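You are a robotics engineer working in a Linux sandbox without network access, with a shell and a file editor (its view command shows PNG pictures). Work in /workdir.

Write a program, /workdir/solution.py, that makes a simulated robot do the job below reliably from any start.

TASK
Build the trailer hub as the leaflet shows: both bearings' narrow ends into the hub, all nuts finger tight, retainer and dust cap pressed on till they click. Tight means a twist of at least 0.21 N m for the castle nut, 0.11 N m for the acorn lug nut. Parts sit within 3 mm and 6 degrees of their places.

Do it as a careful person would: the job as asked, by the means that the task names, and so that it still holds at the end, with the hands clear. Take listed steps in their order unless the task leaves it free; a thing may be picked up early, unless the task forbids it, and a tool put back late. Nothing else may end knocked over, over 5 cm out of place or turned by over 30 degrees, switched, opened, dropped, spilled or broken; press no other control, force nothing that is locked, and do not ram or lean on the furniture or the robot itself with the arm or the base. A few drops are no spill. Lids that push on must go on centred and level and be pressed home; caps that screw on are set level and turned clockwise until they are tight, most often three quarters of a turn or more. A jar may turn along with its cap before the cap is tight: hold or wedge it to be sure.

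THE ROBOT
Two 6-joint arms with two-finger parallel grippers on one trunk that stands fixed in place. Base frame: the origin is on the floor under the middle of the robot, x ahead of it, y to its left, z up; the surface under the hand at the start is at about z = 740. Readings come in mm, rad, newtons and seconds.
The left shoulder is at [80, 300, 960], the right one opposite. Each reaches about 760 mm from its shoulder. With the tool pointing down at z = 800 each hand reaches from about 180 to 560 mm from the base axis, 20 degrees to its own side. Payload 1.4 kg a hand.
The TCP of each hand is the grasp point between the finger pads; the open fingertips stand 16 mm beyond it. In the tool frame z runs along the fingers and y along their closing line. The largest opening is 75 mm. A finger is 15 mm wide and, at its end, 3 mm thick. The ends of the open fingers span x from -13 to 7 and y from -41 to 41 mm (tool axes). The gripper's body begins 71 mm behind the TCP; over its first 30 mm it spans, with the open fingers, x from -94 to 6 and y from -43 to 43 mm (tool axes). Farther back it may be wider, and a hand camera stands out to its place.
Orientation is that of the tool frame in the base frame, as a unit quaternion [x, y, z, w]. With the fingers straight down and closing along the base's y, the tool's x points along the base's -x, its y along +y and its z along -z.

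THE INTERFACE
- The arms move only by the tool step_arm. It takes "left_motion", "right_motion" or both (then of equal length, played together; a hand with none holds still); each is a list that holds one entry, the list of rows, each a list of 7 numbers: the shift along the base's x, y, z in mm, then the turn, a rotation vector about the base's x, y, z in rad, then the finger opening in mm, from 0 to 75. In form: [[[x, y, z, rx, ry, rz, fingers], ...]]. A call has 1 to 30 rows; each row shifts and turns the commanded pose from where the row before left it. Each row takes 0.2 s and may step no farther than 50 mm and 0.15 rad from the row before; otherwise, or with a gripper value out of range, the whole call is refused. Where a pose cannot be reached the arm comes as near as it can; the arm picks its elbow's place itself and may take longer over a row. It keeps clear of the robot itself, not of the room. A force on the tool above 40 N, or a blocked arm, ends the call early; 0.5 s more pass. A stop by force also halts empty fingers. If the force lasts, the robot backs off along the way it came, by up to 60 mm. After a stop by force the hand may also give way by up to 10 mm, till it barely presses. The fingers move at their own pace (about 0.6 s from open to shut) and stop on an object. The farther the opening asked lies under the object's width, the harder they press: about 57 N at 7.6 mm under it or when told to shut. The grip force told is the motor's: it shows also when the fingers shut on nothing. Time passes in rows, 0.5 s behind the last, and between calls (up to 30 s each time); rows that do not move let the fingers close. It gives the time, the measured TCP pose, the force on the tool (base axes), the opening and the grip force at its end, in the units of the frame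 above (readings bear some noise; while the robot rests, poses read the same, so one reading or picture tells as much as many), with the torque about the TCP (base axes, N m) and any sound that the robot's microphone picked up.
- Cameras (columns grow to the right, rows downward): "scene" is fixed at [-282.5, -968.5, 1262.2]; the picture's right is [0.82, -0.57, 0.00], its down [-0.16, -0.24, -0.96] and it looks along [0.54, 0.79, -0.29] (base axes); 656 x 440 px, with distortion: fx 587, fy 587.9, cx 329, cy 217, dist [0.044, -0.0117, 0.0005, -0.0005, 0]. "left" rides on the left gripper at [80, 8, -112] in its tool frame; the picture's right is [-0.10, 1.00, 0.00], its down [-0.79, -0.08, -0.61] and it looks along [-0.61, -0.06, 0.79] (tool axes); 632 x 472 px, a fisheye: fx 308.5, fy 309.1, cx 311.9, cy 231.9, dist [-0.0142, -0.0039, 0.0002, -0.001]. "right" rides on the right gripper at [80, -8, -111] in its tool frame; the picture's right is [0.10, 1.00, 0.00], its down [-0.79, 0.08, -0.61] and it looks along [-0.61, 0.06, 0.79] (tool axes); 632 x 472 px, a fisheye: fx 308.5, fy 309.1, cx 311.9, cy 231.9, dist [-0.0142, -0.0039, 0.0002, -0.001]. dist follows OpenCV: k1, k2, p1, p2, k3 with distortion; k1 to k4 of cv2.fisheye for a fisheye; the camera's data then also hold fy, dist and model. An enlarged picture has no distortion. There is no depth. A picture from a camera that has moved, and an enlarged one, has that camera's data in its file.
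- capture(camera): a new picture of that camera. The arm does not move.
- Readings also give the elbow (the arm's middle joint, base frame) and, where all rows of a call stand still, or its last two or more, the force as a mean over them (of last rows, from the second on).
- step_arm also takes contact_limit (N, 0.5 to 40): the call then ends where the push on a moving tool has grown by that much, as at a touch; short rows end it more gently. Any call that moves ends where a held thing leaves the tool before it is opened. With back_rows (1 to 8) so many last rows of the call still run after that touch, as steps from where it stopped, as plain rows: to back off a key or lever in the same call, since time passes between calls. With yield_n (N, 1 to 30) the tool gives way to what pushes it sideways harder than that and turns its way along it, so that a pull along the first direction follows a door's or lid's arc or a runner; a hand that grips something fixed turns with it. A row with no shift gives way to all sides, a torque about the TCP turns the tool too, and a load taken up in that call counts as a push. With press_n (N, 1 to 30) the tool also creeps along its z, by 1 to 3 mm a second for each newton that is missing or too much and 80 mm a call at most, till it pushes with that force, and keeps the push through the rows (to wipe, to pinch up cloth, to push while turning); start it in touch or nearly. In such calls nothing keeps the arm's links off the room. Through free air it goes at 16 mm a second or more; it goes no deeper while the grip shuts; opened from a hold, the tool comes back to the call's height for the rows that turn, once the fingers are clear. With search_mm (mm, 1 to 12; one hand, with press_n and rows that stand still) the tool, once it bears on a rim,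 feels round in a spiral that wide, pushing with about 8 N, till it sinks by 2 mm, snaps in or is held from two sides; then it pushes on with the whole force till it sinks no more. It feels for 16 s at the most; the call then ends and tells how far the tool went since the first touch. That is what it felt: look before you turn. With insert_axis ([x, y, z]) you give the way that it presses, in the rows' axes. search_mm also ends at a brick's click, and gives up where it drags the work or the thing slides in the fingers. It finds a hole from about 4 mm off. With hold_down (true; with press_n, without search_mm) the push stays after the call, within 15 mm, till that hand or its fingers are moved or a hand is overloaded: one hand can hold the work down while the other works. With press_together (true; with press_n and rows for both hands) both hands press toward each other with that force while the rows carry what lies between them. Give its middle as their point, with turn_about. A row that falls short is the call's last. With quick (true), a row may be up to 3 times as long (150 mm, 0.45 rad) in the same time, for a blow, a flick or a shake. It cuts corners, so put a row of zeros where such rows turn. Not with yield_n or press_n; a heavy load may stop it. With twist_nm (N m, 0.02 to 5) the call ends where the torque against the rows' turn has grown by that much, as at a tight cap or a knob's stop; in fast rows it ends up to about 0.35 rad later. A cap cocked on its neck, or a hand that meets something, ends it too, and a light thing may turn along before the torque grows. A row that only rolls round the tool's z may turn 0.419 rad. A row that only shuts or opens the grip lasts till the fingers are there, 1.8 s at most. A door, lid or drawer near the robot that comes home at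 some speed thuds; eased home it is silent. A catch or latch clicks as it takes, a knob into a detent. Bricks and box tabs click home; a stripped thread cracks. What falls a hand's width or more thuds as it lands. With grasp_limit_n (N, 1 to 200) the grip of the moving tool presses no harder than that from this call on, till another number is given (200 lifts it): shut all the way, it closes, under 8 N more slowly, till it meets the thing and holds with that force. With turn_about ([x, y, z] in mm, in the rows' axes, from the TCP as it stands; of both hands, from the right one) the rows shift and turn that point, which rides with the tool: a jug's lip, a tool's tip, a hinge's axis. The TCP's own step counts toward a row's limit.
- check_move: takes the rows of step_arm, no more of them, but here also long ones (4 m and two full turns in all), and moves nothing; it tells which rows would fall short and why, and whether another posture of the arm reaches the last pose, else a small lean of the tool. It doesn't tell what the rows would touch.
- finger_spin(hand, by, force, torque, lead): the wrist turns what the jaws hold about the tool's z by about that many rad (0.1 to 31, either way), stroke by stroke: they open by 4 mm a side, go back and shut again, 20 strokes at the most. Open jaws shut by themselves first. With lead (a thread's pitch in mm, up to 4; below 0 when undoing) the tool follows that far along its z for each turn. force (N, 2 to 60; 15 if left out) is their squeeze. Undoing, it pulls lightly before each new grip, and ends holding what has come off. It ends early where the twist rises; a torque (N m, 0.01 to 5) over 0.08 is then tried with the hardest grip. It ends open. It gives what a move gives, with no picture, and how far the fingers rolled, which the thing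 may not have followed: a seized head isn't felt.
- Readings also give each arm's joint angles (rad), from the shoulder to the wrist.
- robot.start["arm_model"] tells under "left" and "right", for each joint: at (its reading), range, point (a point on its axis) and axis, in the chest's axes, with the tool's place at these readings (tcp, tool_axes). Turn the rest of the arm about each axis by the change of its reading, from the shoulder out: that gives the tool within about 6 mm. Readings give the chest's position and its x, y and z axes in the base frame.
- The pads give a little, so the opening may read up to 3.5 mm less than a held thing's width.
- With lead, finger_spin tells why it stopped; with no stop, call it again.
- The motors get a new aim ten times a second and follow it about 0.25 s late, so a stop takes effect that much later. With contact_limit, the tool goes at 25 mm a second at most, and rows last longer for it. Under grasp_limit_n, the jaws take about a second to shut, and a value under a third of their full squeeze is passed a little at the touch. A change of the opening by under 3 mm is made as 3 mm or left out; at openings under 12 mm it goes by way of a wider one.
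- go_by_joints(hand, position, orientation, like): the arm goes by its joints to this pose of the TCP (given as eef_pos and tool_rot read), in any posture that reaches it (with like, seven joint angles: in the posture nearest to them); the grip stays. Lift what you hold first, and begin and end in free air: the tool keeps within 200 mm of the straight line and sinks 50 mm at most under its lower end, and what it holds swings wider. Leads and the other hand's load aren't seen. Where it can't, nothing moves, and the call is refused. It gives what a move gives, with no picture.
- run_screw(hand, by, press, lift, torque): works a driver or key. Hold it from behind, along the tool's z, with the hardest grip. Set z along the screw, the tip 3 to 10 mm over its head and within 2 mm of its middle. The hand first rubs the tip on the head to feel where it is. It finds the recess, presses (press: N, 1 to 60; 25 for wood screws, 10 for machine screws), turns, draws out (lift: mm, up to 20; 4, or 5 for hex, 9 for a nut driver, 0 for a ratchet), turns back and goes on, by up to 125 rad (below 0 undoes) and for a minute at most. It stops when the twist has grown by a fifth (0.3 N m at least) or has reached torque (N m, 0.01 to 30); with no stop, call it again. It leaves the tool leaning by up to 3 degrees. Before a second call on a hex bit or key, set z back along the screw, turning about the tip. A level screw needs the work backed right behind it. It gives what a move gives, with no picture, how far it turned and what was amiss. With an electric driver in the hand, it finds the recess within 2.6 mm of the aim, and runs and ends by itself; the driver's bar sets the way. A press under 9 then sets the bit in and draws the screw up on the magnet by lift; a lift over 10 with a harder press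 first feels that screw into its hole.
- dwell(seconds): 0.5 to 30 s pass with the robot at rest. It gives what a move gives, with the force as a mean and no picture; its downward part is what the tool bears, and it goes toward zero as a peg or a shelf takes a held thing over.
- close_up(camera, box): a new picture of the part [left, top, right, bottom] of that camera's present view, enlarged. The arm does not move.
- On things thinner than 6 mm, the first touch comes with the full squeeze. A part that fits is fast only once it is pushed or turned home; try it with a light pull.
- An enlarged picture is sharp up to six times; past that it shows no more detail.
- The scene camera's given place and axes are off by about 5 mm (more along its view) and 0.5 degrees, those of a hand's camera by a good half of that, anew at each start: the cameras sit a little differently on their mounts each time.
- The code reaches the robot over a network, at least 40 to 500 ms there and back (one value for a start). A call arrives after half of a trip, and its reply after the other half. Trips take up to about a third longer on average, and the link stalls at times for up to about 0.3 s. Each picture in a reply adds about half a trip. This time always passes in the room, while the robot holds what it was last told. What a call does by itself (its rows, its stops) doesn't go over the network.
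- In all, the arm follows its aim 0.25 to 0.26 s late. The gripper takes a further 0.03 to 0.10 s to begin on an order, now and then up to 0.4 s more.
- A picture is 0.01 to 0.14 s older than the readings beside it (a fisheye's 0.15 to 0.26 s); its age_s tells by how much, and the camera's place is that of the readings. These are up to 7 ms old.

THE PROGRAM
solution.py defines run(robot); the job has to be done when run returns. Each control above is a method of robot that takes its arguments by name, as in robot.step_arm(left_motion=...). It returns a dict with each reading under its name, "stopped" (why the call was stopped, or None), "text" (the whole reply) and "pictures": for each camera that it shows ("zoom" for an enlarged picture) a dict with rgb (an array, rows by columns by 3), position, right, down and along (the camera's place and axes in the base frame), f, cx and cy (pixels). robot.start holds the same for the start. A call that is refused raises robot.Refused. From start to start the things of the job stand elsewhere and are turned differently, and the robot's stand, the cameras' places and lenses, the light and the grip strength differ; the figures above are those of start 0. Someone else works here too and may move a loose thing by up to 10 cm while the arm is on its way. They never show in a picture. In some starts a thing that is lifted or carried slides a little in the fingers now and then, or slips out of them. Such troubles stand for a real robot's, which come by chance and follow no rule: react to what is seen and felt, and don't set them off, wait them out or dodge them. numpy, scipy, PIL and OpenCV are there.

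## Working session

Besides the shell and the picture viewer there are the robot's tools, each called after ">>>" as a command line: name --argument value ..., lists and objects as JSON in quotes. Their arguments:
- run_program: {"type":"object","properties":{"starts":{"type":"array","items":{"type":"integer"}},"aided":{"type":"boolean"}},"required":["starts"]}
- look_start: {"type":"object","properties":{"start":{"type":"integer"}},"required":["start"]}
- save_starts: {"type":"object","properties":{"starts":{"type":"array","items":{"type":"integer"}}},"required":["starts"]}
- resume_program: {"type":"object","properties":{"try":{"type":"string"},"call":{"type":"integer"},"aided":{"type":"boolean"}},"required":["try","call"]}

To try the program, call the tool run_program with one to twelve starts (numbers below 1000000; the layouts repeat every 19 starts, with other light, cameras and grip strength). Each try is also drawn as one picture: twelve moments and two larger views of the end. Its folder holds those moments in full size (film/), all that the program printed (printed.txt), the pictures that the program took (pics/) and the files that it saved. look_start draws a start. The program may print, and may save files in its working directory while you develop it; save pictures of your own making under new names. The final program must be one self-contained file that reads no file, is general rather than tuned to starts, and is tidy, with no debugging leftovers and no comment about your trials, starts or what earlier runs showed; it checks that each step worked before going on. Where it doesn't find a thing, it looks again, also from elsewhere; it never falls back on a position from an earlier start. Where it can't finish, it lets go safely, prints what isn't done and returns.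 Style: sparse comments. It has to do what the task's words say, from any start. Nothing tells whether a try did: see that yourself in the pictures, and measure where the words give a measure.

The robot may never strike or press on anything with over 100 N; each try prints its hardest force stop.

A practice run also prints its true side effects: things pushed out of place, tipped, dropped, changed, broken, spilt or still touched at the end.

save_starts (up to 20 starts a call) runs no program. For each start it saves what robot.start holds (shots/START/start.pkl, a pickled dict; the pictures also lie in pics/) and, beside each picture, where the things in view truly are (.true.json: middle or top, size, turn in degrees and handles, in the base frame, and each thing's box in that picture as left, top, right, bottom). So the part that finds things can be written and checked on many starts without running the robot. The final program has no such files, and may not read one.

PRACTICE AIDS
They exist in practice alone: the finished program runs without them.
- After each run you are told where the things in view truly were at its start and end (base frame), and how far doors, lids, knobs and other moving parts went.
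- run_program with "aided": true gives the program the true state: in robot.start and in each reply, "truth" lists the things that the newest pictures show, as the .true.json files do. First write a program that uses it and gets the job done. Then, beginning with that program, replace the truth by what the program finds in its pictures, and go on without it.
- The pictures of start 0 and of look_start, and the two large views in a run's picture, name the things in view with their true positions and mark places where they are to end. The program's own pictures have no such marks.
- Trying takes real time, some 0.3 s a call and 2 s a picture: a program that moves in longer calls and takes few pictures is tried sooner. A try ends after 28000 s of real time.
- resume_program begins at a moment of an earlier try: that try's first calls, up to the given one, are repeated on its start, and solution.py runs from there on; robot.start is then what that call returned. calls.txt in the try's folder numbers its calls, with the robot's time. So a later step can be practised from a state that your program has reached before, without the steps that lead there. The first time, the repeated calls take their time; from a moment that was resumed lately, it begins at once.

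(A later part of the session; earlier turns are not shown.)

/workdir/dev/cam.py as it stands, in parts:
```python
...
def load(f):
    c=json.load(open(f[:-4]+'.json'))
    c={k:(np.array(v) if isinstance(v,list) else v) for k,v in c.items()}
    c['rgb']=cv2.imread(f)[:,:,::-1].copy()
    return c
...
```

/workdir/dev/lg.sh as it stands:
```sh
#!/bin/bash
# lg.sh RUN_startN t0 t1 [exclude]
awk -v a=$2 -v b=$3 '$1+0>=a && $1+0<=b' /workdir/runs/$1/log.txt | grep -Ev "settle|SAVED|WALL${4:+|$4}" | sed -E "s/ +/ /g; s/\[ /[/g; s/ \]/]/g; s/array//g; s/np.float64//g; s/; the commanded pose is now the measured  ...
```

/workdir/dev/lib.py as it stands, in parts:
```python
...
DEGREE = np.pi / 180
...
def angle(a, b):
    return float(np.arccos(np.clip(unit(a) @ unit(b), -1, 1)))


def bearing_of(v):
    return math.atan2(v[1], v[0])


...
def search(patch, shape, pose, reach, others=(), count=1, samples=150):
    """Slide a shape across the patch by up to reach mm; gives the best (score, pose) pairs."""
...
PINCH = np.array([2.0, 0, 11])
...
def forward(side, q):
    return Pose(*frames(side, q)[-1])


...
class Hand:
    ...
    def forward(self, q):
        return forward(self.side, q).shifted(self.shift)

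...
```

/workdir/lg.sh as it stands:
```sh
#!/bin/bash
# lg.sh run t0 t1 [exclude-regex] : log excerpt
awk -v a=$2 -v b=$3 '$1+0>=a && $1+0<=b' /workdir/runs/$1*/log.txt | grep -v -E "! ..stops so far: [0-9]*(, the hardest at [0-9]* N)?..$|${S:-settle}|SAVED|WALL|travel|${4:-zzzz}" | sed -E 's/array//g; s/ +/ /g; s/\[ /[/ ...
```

```bash
cd /workdir; cat > dev/mv3.py <<'E'
import sys,pickle,numpy as np
sys.path.insert(0,'/workdir/dev')
from lib import *
np.set_printoptions(precision=1,suppress=True,linewidth=200)
def loadall(f):
    out=[]
    with open(f,'rb') as h:
        while True:
            try: out.append(pickle.load(h))
            except EOFError: return out
if __name__=='__main__':
  for m in loadall('/workdir/runs/%s/moves.pkl'%sys.argv[1]):
    if float(sys.argv[2])<=m['t']<=float(sys.argv[3]):
        P=forward(m['side'],m['read']); A=forward(m['side'],m['aims'][-1])
        print('%.1f'%m['t'],m['side'],'n',len(m['aims']),'at',P@PINCH,'aim-at',A@PINCH-P@PINCH,'head %.0f lean %.0f'%(bearing_of(-P.R[:,0])/DEGREE,angle(P.axis,-Z)/DEGREE),'F',m['force'],'T %.2f'%m['torque'][2],'q',np.round(m['read'],2).tolist() if len(sys.argv)>4 else '')
E
python3 dev/mv3.py 058_start137 1338 1364; dev/lg.sh 058_start137 1338 1364; python3 dev/mv3.py 058_start138 1968 1980;  dev/lg.sh 058_start138 1968 1980
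```

```text
1343.4 1 n 19 at [441.5 304.4 898.5] aim-at [-2.   0.5 -9.2] head -4 lean 27 F [0.2 0.2 0.2] T 0.01 q 
1345.7 1 n 7 at [441.1 306.1 860.9] aim-at [-1.5  1.5 -9. ] head -4 lean 27 F [0.5 0.1 1.8] T 0.03 q 
1349.5 1 n 16 at [446.1 289.9 861.1] aim-at [ 11.5 -25.5   5.9] head 39 lean 29 F [1.  3.9 1.3] T 0.06 q 
1351.3 1 n 6 at [447.1 292.1 900.2] aim-at [ 3.6 -2.8 12.4] head 39 lean 29 F [-0.7  1.3 -1.1] T 0.03 q 
1355.1 1 n 11 at [443.2 302.6 900.5] aim-at [0.4 0.8 4.9] head -4 lean 27 F [2.1 0.2 0.8] T 0.00 q 
1357.4 1 n 7 at [444.4 304.8 863.4] aim-at [-3.1  2.6 -9.4] head -5 lean 27 F [-0.3 -1.4  2.6] T 0.00 q 
1361.2 1 n 16 at [447.  290.6 862.9] aim-at [ 10.7 -28.7   5.1] head 39 lean 30 F [2.  4.3 1.3] T 0.04 q 
1363.0 1 n 6 at [447.4 291.9 901.8] aim-at [ 3.9 -1.9 12.9] head 39 lean 30 F [-0.1  1.  -1.4] T 0.00 q 
1343.4 hub [0.85 2.23 0.29] tilt 0.28 spun 0.45 0.63
1351.3 spun hub 40.00 2 False
1351.3 hub [-1.38 -3.46 2.06] tilt 0.11 spun -40.12 0.70
1351.3 truth heel hub [499.0, 300.0, 834.0] y157 t0;
1351.3 travel left [439.82 304.07 910.81] attempts 0 n 18
1355.1 hub [1.22 0.94 1.38] tilt 0.31 spun -0.29 0.64
1363.0 spun hub 40.00 2 False
1363.0 hub [-2.11 -2.11 0.82] tilt 0.08 spun -39.58 0.69
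1363.0 truth heel hub [499.0, 300.0, 834.0] y157 t0;
1363.0 travel left [439.81 303.92 910.81] attempts 0 n 18
1969.2 1 n 18 at [442.6 300.3 892.5] aim-at [-1.1  1.9 -8.1] head -2 lean 25 F [0. 0. 1.] T 0.02 q 
1972.0 1 n 7 at [444.1 303.2 857.8] aim-at [-2.8  1.3 -9.5] head -2 lean 25 F [-0.4 -0.6  1. ] T -0.01 q 
1975.8 1 n 16 at [447.7 310.8 858.5] aim-at [11.8 27.2  4.4] head -40 lean 29 F [ 1.3 -2.5  0.5] T -0.08 q 
1977.7 1 n 6 at [447.6 309.1 898. ] aim-at [ 4.2  2.3 12. ] head -40 lean 29 F [-0.8 -0.2 -1.6] T -0.02 q 
1969.2 hub [0.45 1.64 0.86] tilt 0.21 spun 0.19 0.64
1977.7 spun hub -35.00 2 True
1977.7 hub [0.68 -0.09 0.62] tilt 0.31 spun 34.91 0.66
1977.7 truth heel hub [501.0, 299.0, 834.0] y-55 t0;
1977.7 travel left [440.95 301.17 910.81] attempts 2 n 18
```

```bash
cd /workdir; python3 - <<'E'
import re,glob
for f in sorted(glob.glob('runs/058_*/log.txt')):
    last=None; out=[]; step=''
    for l in open(f):
        if 'STEP' in l: step=l.split('STEP')[1].strip()
        m=re.search(r"hub \[\(\[([-\d.]+), ([-\d.]+), 83[\d.]+\], ([-\d.]+)\)",l) or re.search(r"heel hub \[([-\d.]+), ([-\d.]+), 83[\d.]+\] y(-?\d+)",l)
        if m:
            y=float(m.group(3))
            if last is None or abs((y-last+180)%360-180)>=2: out.append('%s@%s:%d'%(step[:7],l.split()[0][:-2],y)); last=y
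    print(f[14:17],' '.join(out))
E
dev/lg.sh 058_start150 2500 2720 "sink|close in|gripping|truth|fix board" | cut -c1-150
```

```text
133 3 outer@546:-16 9 lug n@1382:-19 9 lug n@1414:-9 10 lug @1640:-13 10 lug @1652:-8 10 lug @1665:-6 12 lug @2340:-19 12 lug @2376:-14
135 3 outer@463:156 10 lug @1499:154
136 3 outer@462:-147 12 lug @2183:-149 12 lug @2219:-142
137 3 outer@498:158
138 3 outer@481:-53 9 lug n@1159:-55
141 3 outer@434:14 9 lug n@1111:10
142 3 outer@447:-150 4 washe@555:-147 10 lug @1718:-149 10 lug @1746:-146 10 lug @2363:-144 10 lug @2377:-140
143 3 outer@369:-55
144 3 outer@573:-10
148 3 outer@521:58 4 washe@622:60 10 lug @1507:58 12 lug @2314:56
150 3 outer@1224:81 10 lug @2357:78 12 lug @3111:75
151 3 outer@518:5 12 lug @2111:1
2509.3 see lug nut (([0.66, 4.17, 1.48]), 0.3) 0.65
2509.3 regrip [5.76 -1.98 -12.81] -0.63 look short 5.71
2514.3 see lug nut (([-1.11, -2.94, -0.24]), 0.4) 0.68
2514.3 regrip [-2.5 -1.37 -0.41] 1.36 look short 4.66
2519.7 stroke 165.10 164.76 False w 18.00 drift [1.71 -2.25 0.32] 0.11 count 237.10
2523.7 regrip [-0.04 1.02 0.28] 0.83 short 50.79
2527.4 stroke 105.10 104.87 False w 18.40 drift [-0.05 3.37 -1.66] 0.05 count 342.21
2531.3 regrip [1.05 -1.46 -0.81] 0.35 short 36.50
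2535.2 stroke 143.50 142.99 False w 18.40 drift [0.08 0.76 -1.14] 0.00 count 485.71
2539.9 see lug nut (([0.02, 2.16, 1.86]), 0.2) 0.70
2539.9 regrip [4.12 -1.72 2.68] -0.01 look short -0.04
2543.2 regrip [0.13 -3.01 3.5] 0.16 short -0.04
2545.8 regrip [1.09 3.02 0.87] 0.06 short -0.04
2550.0 stroke 165.10 164.96 False w 18.40 drift [4.48 -4.1 -2.05] 0.06 count 650.81
2554.0 regrip [0.13 -1.17 4.67] 0.30 short 44.99
2556.7 regrip [0.15 -0.38 1.62] 0.80 short 44.99
2560.7 stroke 135.01 134.75 False w 18.40 drift [0.56 -3.13 -2.3] 0.04 count 785.82
2566.0 regrip [-3.4 -2.73 7.48] 0.16 short 0.53
2570.5 see lug nut (([-0.12, -1.75, -0.58]), 0.1) 0.73
2570.5 regrip [-0.4 0.53 -5.95] -0.55 look short 1.11
2573.7 regrip [-1. -3.31 4.73] 0.14 short 1.11
2576.4 regrip [-0.79 -2.8 3.8] 0.36 short 1.11
2579.0 regrip [-2.35 -5.39 3.84] 0.13 short 1.11
2581.6 TROUBLE lug nut 0 Trouble('cannot get a grip on the lug nut') ['fit', 'run_down', 'screw', 'regrip']
2588.0 hub [-1.81 0.86 1.97] tilt 0.46 spun 0.19 0.66
2588.0 inspect lug nut height 113.57 seat 109.60 [0.36 1.68 111.83] tilt 0.89 0.53
2588.0 wrench 10 34.10 100.00 180.00
2588.0 travel left [552.03 223.5 908.75] attempts 0 n 1
2591.1 see lug nut (([-1.53, -0.65, 3.61]), 0.5) 0.69
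2591.1 regrip [-2.4 -2.99 -1.57] -0.97 look short 0.96
2594.3 regrip [-1.24 -0.94 2.29] 0.39 short 0.96
2598.6 stroke 165.10 164.88 False w 18.20 drift [3.25 -2.38 -1.15] 0.06 count 950.93
2602.9 regrip [1.34 -0.97 0.8] 0.80 short 46.25
2606.5 stroke 105.10 104.95 False w 18.40 drift [-1.39 2.05 -2.75] 0.06 count 1056.03
2611.0 regrip [2.23 -4.3 2.94] 0.59 short 32.00
2613.6 regrip [0.63 0.17 2.49] 0.29 short 32.00
2617.8 stroke 148.00 147.72 False w 18.40 drift [2.29 1.77 -1.79] 0.08 count 1204.02
2622.3 see lug nut (([0.31, 0.75, 0.68]), 0.4) 0.64
2622.3 regrip [-4.32 -3.56 4.85] 2.57 look short -2.85
2625.7 regrip [0.3 -0.42 3.75] -0.33 short -2.85
2627.1 regrip [-0.18 0.51 0.48] 0.47 short -2.85
2631.3 stroke 165.10 165.14 False w 18.00 drift [3.83 -2.47 -0.94] 0.06 count 1369.13
2635.3 regrip [4.05 -1.97 3.45] 0.83 short 42.77
2637.8 regrip [4. -5.81 7.81] 0.15 short 42.77
2642.2 see lug nut (([1.71, 1.66, -0.89]), 0.4) 0.62
2642.2 regrip [5.65 -7.04 5.92] -0.85 look short 43.66
2647.2 see lug nut (([0.92, -0.03, 0.58]), 0.8) 0.66
2647.2 regrip [1.93 -2.08 2.06] 0.07 look short 44.09
2651.7 stroke 135.91 135.71 False w 18.40 drift [-1.86 -3.54 -1.68] 0.07 count 1505.04
2656.8 regrip [-0.97 -2.07 2.4] 0.47 short -0.13
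2659.4 regrip [1.47 2.9 1.65] 0.30 short -0.13
2663.7 stroke 165.10 165.02 False w 18.40 drift [3.4 -2.55 -1.84] 0.03 count 1670.14
2665.8 ! ["left hand out of reach, approached as far as the arm can: row 1 (row 1: the arm can't take that pose from this posture; short by 0.0 mm and
2665.8 TROUBLE lug nut 1 Trouble('the arm fell short') ['fit', 'run_down', 'screw', 'regrip', 'follow', 'send']
2672.2 hub [-0.38 -0.63 3.31] tilt 0.62 spun 0.15 0.61
2672.2 inspect lug nut height 111.76 seat 109.60 [-0.85 -3.42 109.13] tilt 2.44 0.61
2672.2 wrench 10 34.10 100.00 180.00
2676.5 travel left [552.16 221.67 906.94] attempts 2 n 45
2682.6 see lug nut (([1.88, 4.96, 1.86]), 0.4) 0.72
2682.6 regrip [7.06 -1.97 -12.73] -0.10 look short 46.07
2687.6 see lug nut (([-0.6 , -0.21, -1.08]), 0.8) 0.68
2687.6 regrip [0.11 -1.15 -0.96] -0.33 look short 46.41
2691.7 stroke 105.10 104.57 False w 18.40 drift [0.66 -5.15 0.91] 0.04 count 1775.25
2695.7 regrip [-0.2 -1.17 3.27] -0.04 short 30.65
2698.3 regrip [-0.15 3.97 -2.5] 0.29 short 30.65
2700.9 regrip [0.46 -0.05 -2.5] 0.06 short 30.65
2705.0 stroke 149.35 148.78 False w 18.20 drift [0.51 -5.81 -1.17] 0.05 count 1924.60
2709.8 regrip [-0.47 -2.12 -0.41] 0.28 short -0.51
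2713.1 stroke 91.40 90.92 False w 18.40 drift [0.87 -5.28 -1.9] 0.09 count 2016.00
2714.7 stroke 24.06 23.08 False w 18.40 drift [-0.74 -1.29 0.44] 0.04 count 2040.06
2716.2 stroke 24.06 22.99 False w 18.40 drift [-0.29 0.84 0.27] 0.06 count 2064.13
2717.9 stroke 24.06 22.97 False w 18.40 drift [-0.65 0.24 0.97] 0.02 count 2088.19
```

```bash
cd /workdir; grep -h "out of reach" runs/058_*/log.txt | cut -c1-420; for a in "136 1660 1676" "137 2176 2188" "144 826 838" "150 2660 2668"; do set -- $a; echo == $1; python3 dev/mv3.py 058_start$1 $2 $3 q | cut -c1-170; done
```

```text
1671.9    ! ["left hand out of reach, approached as far as the arm can: row 1 (row 1: the arm can't take that pose from this posture; short by 0.0 mm and 0.07 rad)", 'stops so far: 1, the hardest at 40 N']
2184.9    ! ["left hand out of reach, approached as far as the arm can: row 1 (row 1: the arm can't take that pose from this posture; short by 0.0 mm and 0.052 rad)"]
3265.1    ! ["right hand out of reach, approached as far as the arm can: row 1 (row 1: the arm can't take that pose from this posture; short by 6.0 mm and 0.035 rad)"]
 834.0    ! ["left hand out of reach, approached as far as the arm can: row 1 (row 1: the arm can't take that pose from this posture; short by 0.0 mm and 0.052 rad)"]
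2665.8    ! ["left hand out of reach, approached as far as the arm can: row 1 (row 1: the arm can't take that pose from this posture; short by 0.0 mm and 0.07 rad)"]
== 136
1660.3 1 n 16 at [506.1 156.  876.5] aim-at [-4.4  1.4 -9.1] head -76 lean 13 F [-2.4 -0.2  3. ] T 0.04 q [0.33, 0.76, 1.13, 1.09, 1.4, -0.98]
1664.0 1 n 14 at [502.8 162.3 874.8] aim-at [-1.7  5.2  9.5] head 45 lean 12 F [3.3 0.2 0.2] T -0.04 q [0.27, 0.74, 1.17, 1.08, 1.72, 1.04]
1665.6 1 n 2 at [505.6 160.7 875.6] aim-at [ 7.4 -2.6  8.3] head 44 lean 12 F [-1.2 -0.6 -0.1] T 0.02 q [0.27, 0.74, 1.17, 1.07, 1.71, 1.03]
1666.7 1 n 2 at [508.2 160.1 875.8] aim-at [-0.1  2.  10.9] head 44 lean 13 F [ 2.  -1.1 -0.2] T 0.03 q [0.27, 0.74, 1.17, 1.06, 1.71, 1.03]
1670.0 1 n 12 at [506.1 154.5 873.3] aim-at [-13.2   2.8 -16. ] head -62 lean 13 F [ 1.3 -0.9  7.3] T 0.08 q [0.33, 0.76, 1.13, 1.05, 1.44, -0.73]
1674.6 1 n 3 at [506.6 155.5 873.8] aim-at [0.1 0.  0. ] head -62 lean 13 F [1.1 0.2 0.6] T 0.02 q [0.33, 0.76, 1.13, 1.05, 1.44, -0.74]
== 137
2176.6 1 n 4 at [542.9 262.  876.4] aim-at [-1.  -0.4 12.4] head 31 lean 12 F [ 5.5 -0.3  0.4] T 0.02 q [0.07, 0.88, 0.91, 1.17, 1.69, 0.6]
2177.7 1 n 2 at [543.  260.9 878.3] aim-at [-2.3 -3.  -0.2] head 31 lean 13 F [-3.9  0.9 -0.4] T -0.05 q [0.07, 0.88, 0.9, 1.18, 1.69, 0.6]
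2178.7 1 n 2 at [540.9 260.3 874.2] aim-at [-2.7 -2.9 -3.5] head 31 lean 12 F [1.7 0.2 0.6] T -0.04 q [0.07, 0.89, 0.91, 1.17, 1.69, 0.6]
2182.6 1 n 15 at [544.9 263.2 873.1] aim-at [-12.   -0.5 -19.6] head -118 lean 8 F [-0.5  1.2  6.3] T 0.06 q [0.12, 0.9, 0.89, 1.39, 1.44, -1.94]
2187.3 1 n 3 at [544.6 263.4 874.9] aim-at [0. 0. 0.] head -118 lean 8 F [0.2 0.6 0.3] T 0.04 q [0.12, 0.9, 0.89, 1.39, 1.44, -1.95]
== 144
827.9 1 n 10 at [451.  153.3 880.4] aim-at [-0.9  5.1  7.4] head 57 lean 10 F [ 1.6 -0.5 -0.5] T -0.03 q [0.32, 0.6, 1.37, 1.13, 1.74, 1.32]
829.6 1 n 3 at [452.2 153.4 879.6] aim-at [-2.   5.1  8.2] head 58 lean 10 F [ 1.3 -0.6  0.4] T -0.03 q [0.32, 0.61, 1.37, 1.13, 1.73, 1.32]
831.0 1 n 4 at [452.5 151.6 880. ] aim-at [ 5.  -1.2  0.8] head 53 lean 9 F [-2.1  0.9 -0.1] T 0.36 q [0.32, 0.61, 1.37, 1.11, 1.72, 1.24]
832.5 1 n 4 at [451.6 150.2 879.4] aim-at [ 3.9 -3.1 -7.1] head 46 lean 9 F [-4.5  0.8  0.1] T 0.41 q [0.33, 0.62, 1.35, 1.11, 1.71, 1.12]
836.5 1 n 3 at [451.5 151.1 879.7] aim-at [0. 0. 0.] head 46 lean 9 F [-0.3 -0.3 -0.1] T -0.03 q [0.32, 0.62, 1.35, 1.11, 1.71, 1.12]
== 150
2663.7 1 n 16 at [554.2 220.1 873.3] aim-at [-14.2  -0.2 -18. ] head -65 lean 13 F [ 5.2 -1.7  8. ] T 0.03 q [0.18, 0.96, 0.79, 1.24, 1.41, -0.94]
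```

```bash
cd /workdir; dev/lg.sh 058_start136 625 700 "sink|close in|gripping|fix board" | cut -c1-170; python3 dev/mv3.py 058_start136 655 668 q | cut -c1-170
```

```text
 625.7 regrip [0.02 -1.43 0.11] 0.15 short -5.12
 630.2 stroke 195.12 194.73 False w 28.10 drift [-2.83 -3.08 -0.65] 0.06 count 951.16
 630.2 truth stle nut [450.0, 150.0, 884.0] y-70 t0;
 634.7 regrip [0.37 0.55 0.47] 0.22 short 9.76
 638.8 stroke 165.10 164.51 False w 28.10 drift [-1.13 -5.58 -0.37] 0.05 count 1116.26
 638.8 truth stle nut [450.0, 150.0, 883.0] y126 t0;
 643.3 see castle nut (([-1.07, -0.25, -0.04]), 0.9) 0.74
 643.3 regrip [-0.68 -1.04 1.07] -0.14 look short -5.41
 646.2 stroke 45.10 44.53 False w 28.10 drift [2.26 -4.54 -1.39] 0.08 count 1161.36
 646.2 truth stle nut [450.0, 150.0, 883.0] y81 t0;
 647.5 stroke 24.06 23.11 False w 28.10 drift [-0.4 -1.14 0.28] 0.08 count 1185.43
 647.5 truth stle nut [450.0, 150.0, 883.0] y58 t0;
 648.8 stroke 24.06 23.27 False w 28.10 drift [-1.5 -0.82 -0.88] 0.07 count 1209.49
 648.8 truth stle nut [450.0, 150.0, 883.0] y35 t0;
 650.2 stroke 24.06 23.14 False w 28.10 drift [-0.58 0.27 0.37] 0.04 count 1233.56
 650.2 truth stle nut [450.0, 150.0, 883.0] y12 t0;
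 651.5 stroke 24.06 23.03 False w 28.10 drift [-0.31 0.02 0.37] 0.07 count 1257.62
 651.5 truth stle nut [450.0, 150.0, 882.0] y-11 t0;
 652.9 stroke 24.06 22.79 False w 28.10 drift [-1.09 0.47 1.44] 0.09 count 1281.69
 652.9 truth stle nut [450.0, 150.0, 882.0] y-34 t0;
 654.2 stroke 24.06 22.79 False w 28.10 drift [-0.09 1.46 0.02] 0.14 count 1305.75
 654.2 truth stle nut [450.0, 150.0, 882.0] y-56 t0;
 658.7 regrip [-0.06 -0.37 0.16] 0.11 short -2.87
 660.6 stroke 24.06 22.98 False w 28.10 drift [0.99 -4.45 -1.44] 0.06 count 1329.81
 660.6 truth stle nut [450.0, 150.0, 882.0] y-80 t0;
 661.9 stroke 24.06 22.95 False w 28.10 drift [0.13 -0.59 -0.46] 0.09 count 1353.88
 661.9 truth stle nut [450.0, 150.0, 882.0] y-103 t0;
 663.2 stroke 24.06 22.94 False w 28.10 drift [-0.19 -0.37 0.43] 0.08 count 1377.94
 663.2 truth stle nut [450.0, 150.0, 882.0] y-126 t0;
 664.5 ! ['stops so far: 1, the hardest at 40 N', 'stopped in row 3 (left hand): the force on the tool passed its limit at 40 N (the readings are from after the stop)']
 664.5 TROUBLE castle nut 0 Trouble('stopped in row 3 (left hand): the force on the tool passed its limit at 40 N (the readings are from after the stop)') ['fit', 'run_do
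 665.6 ! ['stops so far: 1, the hardest at 40 N']
 667.2 ! ['stops so far: 1, the hardest at 40 N']
 668.9 ! ['stops so far: 1, the hardest at 40 N']
 670.1 ! ['stops so far: 1, the hardest at 40 N']
 670.1 hub [-0.97 1.6 2.58] tilt 0.07 spun 0.03 0.70
 670.1 inspect castle nut height 136.49 seat 135 [-1.17 -0.19 137.12] tilt 2.56 0.62
 670.1 wrench 10 43.60 60.00 190.00
 672.4 ! ['stops so far: 1, the hardest at 40 N']
 673.3 ! ['stops so far: 1, the hardest at 40 N']
 673.3 travel left [449.66 148.11 918.17] attempts 0 n 16
 676.0 ! ['stops so far: 1, the hardest at 40 N']
 676.0 see castle nut (([0.98, 3.72, 0.13]), 0.2) 0.74
 676.0 regrip [5.34 -1.29 -17.97] 14.22 look short 11.81
 678.1 ! ['stops so far: 1, the hardest at 40 N']
 678.1 see castle nut (([0.78, 0.04, -2.62]), 0.9) 0.66
 678.1 regrip [0.95 -1.81 -2.26] -1.01 look short 12.66
 680.5 ! ['stops so far: 1, the hardest at 40 N']
 680.5 stroke 24.06 23.01 False w 27.80 drift [2.2 -4.45 -0.02] 0.06 count 1426.07
 680.5 truth stle nut [450.0, 150.0, 882.0] y-155 t0;
 681.8 ! ['stops so far: 1, the hardest at 40 N']
 681.8 stroke 24.06 21.61 False w 27.80 drift [-1.08 -1.95 0.3] 0.29 count 1450.14
 681.8 truth stle nut [450.0, 150.0, 882.0] y-176 t0;
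 684.7 ! ['stops so far: 1, the hardest at 40 N']
 684.7 see castle nut (([-1.72, 0.08, 2.33]), 0.5) 0.65
 684.7 regrip [-0.38 -1.16 3.65] -0.46 look short -3.73
 686.2 ! ['stops so far: 1, the hardest at 40 N']
 687.3 ! ['stops so far: 1, the hardest at 40 N']
 687.3 regrip [0.71 1.17 -0.23] 0.19 short -3.73
 689.3 ! ['stops so far: 1, the hardest at 40 N']
 690.8 ! ['stops so far: 1, the hardest at 40 N']
 690.8 tighten 0.12 0.09 w 27.80 torque 0.39 [1.3 -0.6 1.2]
 690.8 truth stle nut [450.0, 150.0, 882.0] y178 t0;
 692.3 ! ['stops so far: 1, the hardest at 40 N']
 694.1 ! ['stops so far: 1, the hardest at 40 N']
 694.1 hub [-2.32 1.69 2.16] tilt 0.31 spun -0.18 0.77
 694.1 inspect castle nut height 134.84 seat 135 [0.27 -1.1 135.2] tilt 0.91 0.59
 694.1 STEP 6 retainer
 694.1 travel left [446.61 -31.66 816.14] attempts 2 n 32
 699.3 ! ['stops so far: 1, the hardest at 40 N']
 699.3 see retainer (([1.46, -5.58, 3.05]), 0.8) 0.79
658.7 1 n 18 at [449.4 145.3 884.1] aim-at [-0.8  5.4  7.8] head 63 lean 11 F [ 2.6 -1.3 -0.2] T -0.03 q [0.34, 0.53, 1.47, 1.05, 1.74, 1.43]
660.6 1 n 5 at [450.4 141.1 882.9] aim-at [-0.8  0.8 -1.4] head 40 lean 13 F [ 1.  -1.9 -0.1] T 0.06 q [0.35, 0.53, 1.48, 0.96, 1.71, 1.03]
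661.9 1 n 3 at [450.8 140.6 882.3] aim-at [ 3.1 -4.  -6.7] head 17 lean 14 F [-1.9 -0.1  1.2] T 0.09 q [0.36, 0.54, 1.47, 0.91, 1.66, 0.64]
663.2 1 n 3 at [451.  140.1 882.6] aim-at [ 3.6 -4.2 -7.6] head -6 lean 14 F [-2.1  0.7  2.4] T 0.08 q [0.37, 0.55, 1.45, 0.9, 1.6, 0.25]
667.2 1 n 3 at [452.2 140.8 883.5] aim-at [-0.5 -0.  -0. ] head -13 lean 14 F [ 2.2 -0.7  0.8] T -0.01 q [0.37, 0.56, 1.44, 0.91, 1.58, 0.14]
```

```bash
cd /workdir; dev/lg.sh 058_start150 380 1130 "sink|gripping|fix board|travel|cmp|align" | cut -c1-160 | head -90
```

```text
 393.2 push 10 [1.16 -0.26 1.28] [1.2 1.4 14.8] 0
 394.9 push 18 [0.64 0.94 -1.6] [-0.2 -0.1 21.8] 0
 403.6 stand [0.86 -0.58 0.75]
 403.6 inspect grease seal height 58.20 seat 57.40 [-0.08 0.03 58.27] tilt 0.25 0.83
 403.6 stand [1.02 -0.66 0.69]
 403.6 inspect grease seal height 58.18 seat 57.40 [-0.1 0.02 58.28] tilt 0.18 0.84
 403.6 STEP 1 inner bearing
 410.2 see inner bearing (([-1.12, -1.61, 2.47]), 17.2) 0.73
 412.6 see inner bearing (([0.59, 1.77, -0.48]), 17.2) 0.78
 421.0 close in 3.66 [0.67 0.76 -0.39]
 425.8 lifted inner bearing w 40.80 51.20
 425.8 feel inner bearing [-0.54 1.48 0.4] [1.05 0.22 -0.72] 0.78 w 40.80
 431.2 feel inner bearing [-0.33 -0.12 0.61] [0.05 -0.01 -0.04] 0.81 w 40.80
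 431.2 stand [1.47 1.55 1.54]
 437.4 feel inner bearing [-0.02 0.03 0.08] [-0.19 0.01 0.13] 0.79 w 40.80
 437.4 stand [1.54 1.17 1.27]
 442.3 feel inner bearing [-0.03 -0.06 0.16] [0.05 -0.54 -0.05] 0.73 w 40.80
 442.3 stand [0.98 0.91 0.41]
 447.1 feel inner bearing [0.01 0. -0.12] [0.05 -0.05 -0.03] 0.74 w 40.80
 447.1 stand [0.98 0.47 -0.06]
 449.1 feel inner bearing [-0.02 -0.01 0.06] [0.01 0.08 -0.] 0.73 w 40.80
 449.1 stand [0.93 0.94 -0.02]
 454.4 feel inner bearing [0.14 -0.04 -0.29] [0.26 -0.71 -0.2] 0.67 w 40.80
 454.4 stand [0.8 1.2 0.32]
 454.4 entered [0.77 -0.13 122.62] height 122.93 tilt 0.73
 467.2 stand [1.05 0.25 1.15]
 467.2 inspect inner bearing height 68.18 seat 67.80 [-3.64 0.98 71.23] tilt 4.60 0.55
 467.2 STEP 2 hub
 467.2 restage lug nut [619.59 237.96 750.84] [(2.7, 'left')] rests [0. 0.07 0.13 0.2 0.27 0.33]
 479.9 see lug nut (([-0.64, -2.41, 2.14]), 93.2) 0.71
 483.0 see lug nut (([-0.34, 0.58, -0.84]), 92.7) 0.74
 489.5 close in -0.61 [0.23 -0.38 -0.24]
 494.4 lifted lug nut w 20.60 51.20
 494.4 feel lug nut [-4.02 -1.82 0.17] [0.38 -0.02 0.38] 0.79 w 20.60
 509.4 see lug nut (([-4.43, -3.67, -9.62]), 0.7) 0.39
 509.4 TROUBLE hub 0 Missing('cannot find the lug nut') ['fit', 'put_on', 'clear_round_spindle', 'shift', 'restage', 'put', 'see']
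 603.9 fix stand [-1.61 -3.91 -2.] 0.52
 620.0 fix stand [1.02 0.89 0.19] 0.50
 691.2 fix stand [-1.8 -3.87 -2.08] 0.53
 708.9 fix stand [1.16 0.9 -0.1] 0.54
 765.9 fix stand [1.41 1.32 0.44] 0.55
 787.0 restage lug nut [569.3 192. 758.7] [(10.0, 'left')] rests [0. 0.07 0.13 0.2 0.27 0.33]
 797.2 see lug nut (([-17.99, -4.37, -21.09]), 1.5) 0.64
 801.2 see lug nut (([-7.93, -6.97, -8.58]), 4.0) 0.46
 803.8 see lug nut (([-1.13, 3.88, 4.44]), 5.2) 0.31
 803.8 TROUBLE hub 1 Missing('cannot find the lug nut') ['fit', 'put_on', 'clear_round_spindle', 'shift', 'restage', 'take', 'pick_up', 'glimpse', 'see']
 815.7 found lug nut [570.64 190.58 758.45] tilt 128.04 91.98
 831.3 fix stand [3.79 -0.84 0.91] 0.50
 831.3 found retainer [340.82 125.49 747.3] tilt 0.00 134.00
 896.1 fix stand [-1.63 -4.42 -2.07] 0.53
 904.9 fix stand [-0.48 -0.69 -0.42] 0.51
 911.5 fix stand [1.09 1.27 0.16] 0.50
 989.4 fix stand [-1.8 -4.02 -1.78] 0.51
1005.1 fix stand [1.07 0.78 0.15] 0.52
1075.3 found lug nut [346.74 -102.71 749.96] tilt 89.64 56.10
1083.2 fix stand [-0.69 0.65 -2.98] 0.51
1090.7 restage lug nut [570.64 190.58 758.45] [(10.0, 'left')] rests [0. 0.07 0.13 0.2 0.27 0.33]
1104.7 see lug nut (([-1.2 , -1.78, -2.99]), 128.4) 0.76
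1107.3 see lug nut (([-0.23, 0.46, 0.91]), 128.6) 0.65
1114.3 close in -0.06 [-0.32 0.55 -0.88]
1119.2 lifted lug nut w 19.20 50.70
1119.2 feel lug nut [-7.81 0.24 2.51] [1.16 -10.15 1.16] 0.65 w 19.20
```

```bash
cd /workdir; for a in "141 1885 1975" "133 1280 1320" "136 222 246" "142 830 856" "142 2445 2472"; do set -- $a; echo == $1; dev/lg.sh 058_start$1 $2 $3 "fix board|stops so" | cut -c1-140; done
```

```text
== 141
1891.8 see lug nut (([1.37, -4.12, 1.56]), 90.6) 0.73
1893.6 see lug nut (([0.61, 2.97, 0.55]), 90.8) 0.76
1900.1 close in 8.64 [-3.28 -3.87 0.61]
1906.0 close in 5.08 [-0.9 -1.71 0.07]
1906.9 TROUBLE lug nut 0 Trouble("something is in the fingers' way") ['fit', 'put_on', 'fetch', 'shift', 'restage', 'take', 'pick_up', 'clos
1912.1 restage lug nut [566.9 -21.12 750.14] [(13.8, 'left'), (16.6, 'right')] rests [0.49 0.73 0.83 0.88 0.98 0.99]
1912.1 travel left [561.33 -21.4 804.85] attempts 0 n 11
1917.7 see lug nut (([2.89, -1.29, 2.82]), 90.9) 0.67
1919.5 see lug nut (([-1.65, -2.42, -0.77]), 90.9) 0.73
1924.8 close in -0.34 [-1.11 -2.21 0.54]
1925.6 TROUBLE lug nut 1 Trouble("something is in the fingers' way") ['fit', 'put_on', 'fetch', 'shift', 'restage', 'take', 'pick_up', 'clos
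1931.1 restage lug nut [566.9 -21.12 750.14] [(18.4, 'left'), (20.8, 'right')] rests [0.5 0.73 0.99 1.05 1.1 1.33]
1931.1 travel left [561.33 -21.71 804.85] attempts 0 n 9
1936.5 see lug nut (([1.65, -2.89, 3.07]), 90.7) 0.71
1938.6 see lug nut (([-1.75, 0.38, -0.47]), 91.5) 0.73
1945.2 close in 7.42 [-1.78 -1.52 1.29]
1946.1 TROUBLE lug nut 2 Trouble("something is in the fingers' way") ['fit', 'put_on', 'fetch', 'shift', 'restage', 'take', 'pick_up', 'clos
1951.6 nudge lug nut [566.9 -21.12 750.14] [566.9 -81.12 750.14] right [-0.67 0.32 -0.67] 41
1951.6 travel left [330.99 453.2 1183.41] attempts 0 n 64
1967.0 travel right [560.32 15.18 793.77] attempts 0 n 51
1973.3 see lug nut (([1.94, 8.6 , 1.21]), 92.5) 0.76
== 133
1281.0 see lug nut (([-0.63, 0.33, 0.36]), 107.2) 0.80
1288.1 close in 6.32 [-6.51 -0.15 -3.72]
1294.2 close in 5.06 [-6.89 0.11 -2.34]
1300.5 close in 4.95 [-6.43 0.14 -2.44]
1301.4 TROUBLE lug nut 0 Trouble("something is in the fingers' way") ['fit', 'put_on', 'fetch', 'shift', 'restage', 'take', 'pick_up', 'clos
1307.0 restage lug nut [408.16 -9.17 754.4] [(12.2, 'left'), (11.2, 'right')] rests [0.6 0.69 0.8 0.85 1.08 1.14]
1307.0 travel right [417.86 -25.48 809.12] attempts 4 n 24
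1315.4 see lug nut (([-8.59, 2.69, -7.]), 92.9) 0.65
1315.4 travel right [409.64 -8.24 808.52] attempts 2 n 27
== 136
 222.9 see grease seal (([-0.31, -0.54, -1.85]), 12.6) 0.69
 230.3 close in 4.61 [0.93 2.06 -4.17]
 236.5 close in 4.13 [0.96 2.56 -4.22]
 242.7 close in 3.61 [1.87 2.45 -4.21]
 243.6 TROUBLE grease seal 0 Trouble("something is in the fingers' way") ['fit', 'put_on', 'fetch', 'take', 'pick_up', 'close_in']
== 142
 831.8 see retainer (([6.51, 2.42, -1.85]), 0.5) 0.72
 833.8 see retainer (([2.05, -2.33, 0.47]), 0.4) 0.83
 840.4 close in 6.95 [-3.13 1.32 3.29]
 846.5 close in 6.57 [-0.34 1.14 3.53]
 852.9 close in 7.45 [-3.86 -0.36 3.88]
 853.8 TROUBLE retainer 0 Trouble("something is in the fingers' way") ['fit', 'put_on', 'fetch', 'shift', 'restage', 'take', 'pick_up', 'clo
== 142
2446.7 see lug nut (([-0.85, 0.45, 2.]), 93.7) 0.77
2449.9 see lug nut (([0.86, -0.48, -0.76]), 93.6) 0.75
2456.8 close in 3.07 [-1.81 -2.65 -10.78]
2463.3 close in 2.28 [-0.43 -1.73 -9.6]
2469.6 close in 3.12 [1.58 -2.78 -8.67]
2470.6 TROUBLE lug nut 3 Trouble("something is in the fingers' way") ['fit', 'put_on', 'fetch', 'shift', 'restage', 'take', 'pick_up', 'clos
```

```bash
cd /workdir; python3 - <<'E'
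import re,glob
for f in sorted(glob.glob('runs/058_*/log.txt')):
    out=[];last=None;times=[]
    for l in open(f):
        m=re.search(r'tighten ([\d.]+) ([-\d.]+) w ([\d.]+) torque ([-\d.]+)',l)
        if m: last=m.group(4)+('*' if float(m.group(3)) not in (27.8,) and float(m.group(3))>19 else '')
        if 'STEP' in l: times.append(int(float(l.split()[0])))
        if ('STEP' in l) and last: out.append(last); last=None
    print(f[14:17],out+[last],times)
E
python3 - <<'E'
import pickle,glob
f=sorted(glob.glob('/workdir/runs/058_start143/raw/*.pkl'))[-1]
import sys; sys.path.insert(0,'/workdir/dev')
d=pickle.load(open(f,'rb')); print(d['truth'][-1])
E
grep -n "found\|STEP" runs/058_start150/log.txt | head -24 | cut -c1-110; ls runs/058_start150/tr | sed -n '60,90p' | tr '\n' ' '
```

```text
133 ['0.38*', '0.66', '0.46', '0.37', '0.57', '0.55'] [213, 319, 383, 524, 568, 675, 823, 884, 966, 1261, 1626, 1923, 2259]
135 ['0.50', '0.43', '0.63', '0.45', '0.64', '0.66'] [217, 289, 345, 436, 482, 523, 672, 778, 839, 1175, 1445, 1676, 1929]
136 ['0.39', '0.39', '0.49', '0.64', '0.57', '0.42'] [215, 316, 381, 436, 481, 527, 694, 755, 826, 1119, 1470, 1747, 2109]
137 ['0.45*', '0.60', '0.38', '0.80', '0.69', '0.42'] [197, 275, 355, 480, 522, 565, 734, 798, 857, 1073, 1337, 1586, 1845]
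138 ['0.44*', '0.75', '0.28', '0.71', '0.43', '0.76'] [211, 267, 318, 460, 500, 545, 697, 753, 829, 1099, 1364, 1657, 1963]
141 ['0.44*', '0.73', '0.68', '0.73', '0.73', '0.75'] [195, 284, 334, 412, 453, 493, 636, 690, 750, 1047, 1377, 1629, 1882]
142 ['0.62', '0.76', '0.68', None] [190, 268, 320, 427, 469, 583, 816, 952, 1024, 1412, 1706]
143 ['0.43*', '0.51', '0.77', '0.56', '0.69', '0.60'] [206, 258, 303, 349, 382, 416, 555, 619, 679, 949, 1207, 1447, 1666]
144 ['0.86*', '0.73', '0.70', '0.71', '0.68', '0.71'] [204, 339, 441, 551, 587, 680, 859, 912, 969, 1206, 1542, 1783, 2106]
148 ['0.42*', '0.72', '0.69', '0.31', '0.66', '0.40'] [191, 310, 361, 498, 541, 646, 796, 855, 924, 1181, 1493, 1900, 2240]
150 ['0.42*', '0.60', '0.76', '0.52', '0.69', '0.66'] [257, 403, 467, 1199, 1247, 1345, 1528, 1604, 1691, 2019, 2342, 2745, 3097]
151 ['0.47', '0.68', '0.51', '0.76', '0.67', '0.58'] [238, 334, 398, 494, 538, 585, 752, 810, 899, 1170, 1460, 1732, 2033]
{'name': 'hub parts board', 'centre': [425.0, -5.0, 749.0], 'size': [260.0, 240.0, 18.0], 'yaw': -90.0, 'tilt': 0, 'foot_top_z': [740.0, 758.0]}
89: 182.7 found retainer [345.66 128.61 747.3 ] tilt 0.00 120.05
90: 182.7 found grease seal [308.63 -17.88 744.8 ] tilt 0.00 274.64
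91: 182.7 found lug nut [348.78 -98.85 750.57] tilt 92.42 66.59
92: 182.7 found outer bearing [ 418.19 -163.79  757.3 ] tilt 0.00 165.67
95: 193.0 found inner bearing [563.73 114.33 753.11] tilt 16.62 132.73
96: 193.0 found lug nut [539.84 -23.93 760.61] tilt 92.53 99.10
97: 193.0 found lug nut [554.77 -92.96 760.75] tilt 93.02 101.45
98: 193.0 found washer [ 500.87 -176.8   759.45] tilt 0.00 121.40
101: 208.4 found dust cap [361.72 238.44 758.  ] tilt 0.00 126.46
107: 227.0 found lug nut [619.59 237.96 750.84] tilt 93.32 65.54
108: 227.0 found castle nut [587.76 313.25 748.1 ] tilt 0.00 125.74
117: 257.2 found lug nut [569.3 192.  758.7] tilt 49.98 39.97
120: 257.2 STEP 0 grease seal
225: 403.6 STEP 1 inner bearing
280: 467.2 STEP 2 hub
370: 815.7 found lug nut [570.64 190.58 758.45] tilt 128.04 91.98
375: 831.3 found retainer [340.82 125.49 747.3 ] tilt 0.00 134.00
434:1075.3 found lug nut [ 346.74 -102.71  749.96] tilt 89.64 56.10
480:1199.2 STEP 3 outer bearing
524:1247.4 STEP 4 washer
572:1345.3 STEP 5 castle nut
694:1528.2 STEP 6 retainer
750:1604.0 STEP 7 dust cap
825:1691.3 STEP 8 lug nut
060_greaseseal.jpg 061_stand.jpg 062_greaseseal.jpg 063_stand.jpg 064_greaseseal.jpg 065_stand.jpg 066_greaseseal.jpg 067_stand.jpg 068_greaseseal.jpg 069_greaseseal.jpg 070_stand.jpg 071_greaseseal.jpg 072_stand.jpg 073_greaseseal.jpg 074_stand.jpg 075_greaseseal.jpg 076_stand.jpg 077_greaseseal.jpg 078_stand.jpg 079_stand.jpg 080_greaseseal.jpg 081_stand.jpg 082_greaseseal.jpg 083_stand.jpg 084_stand.jpg 085_greaseseal.jpg 086_stand.jpg 087_greaseseal.jpg 088_innerbearing.jpg 089_innerbearing.jpg 090_innerbearing.jpg 
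```

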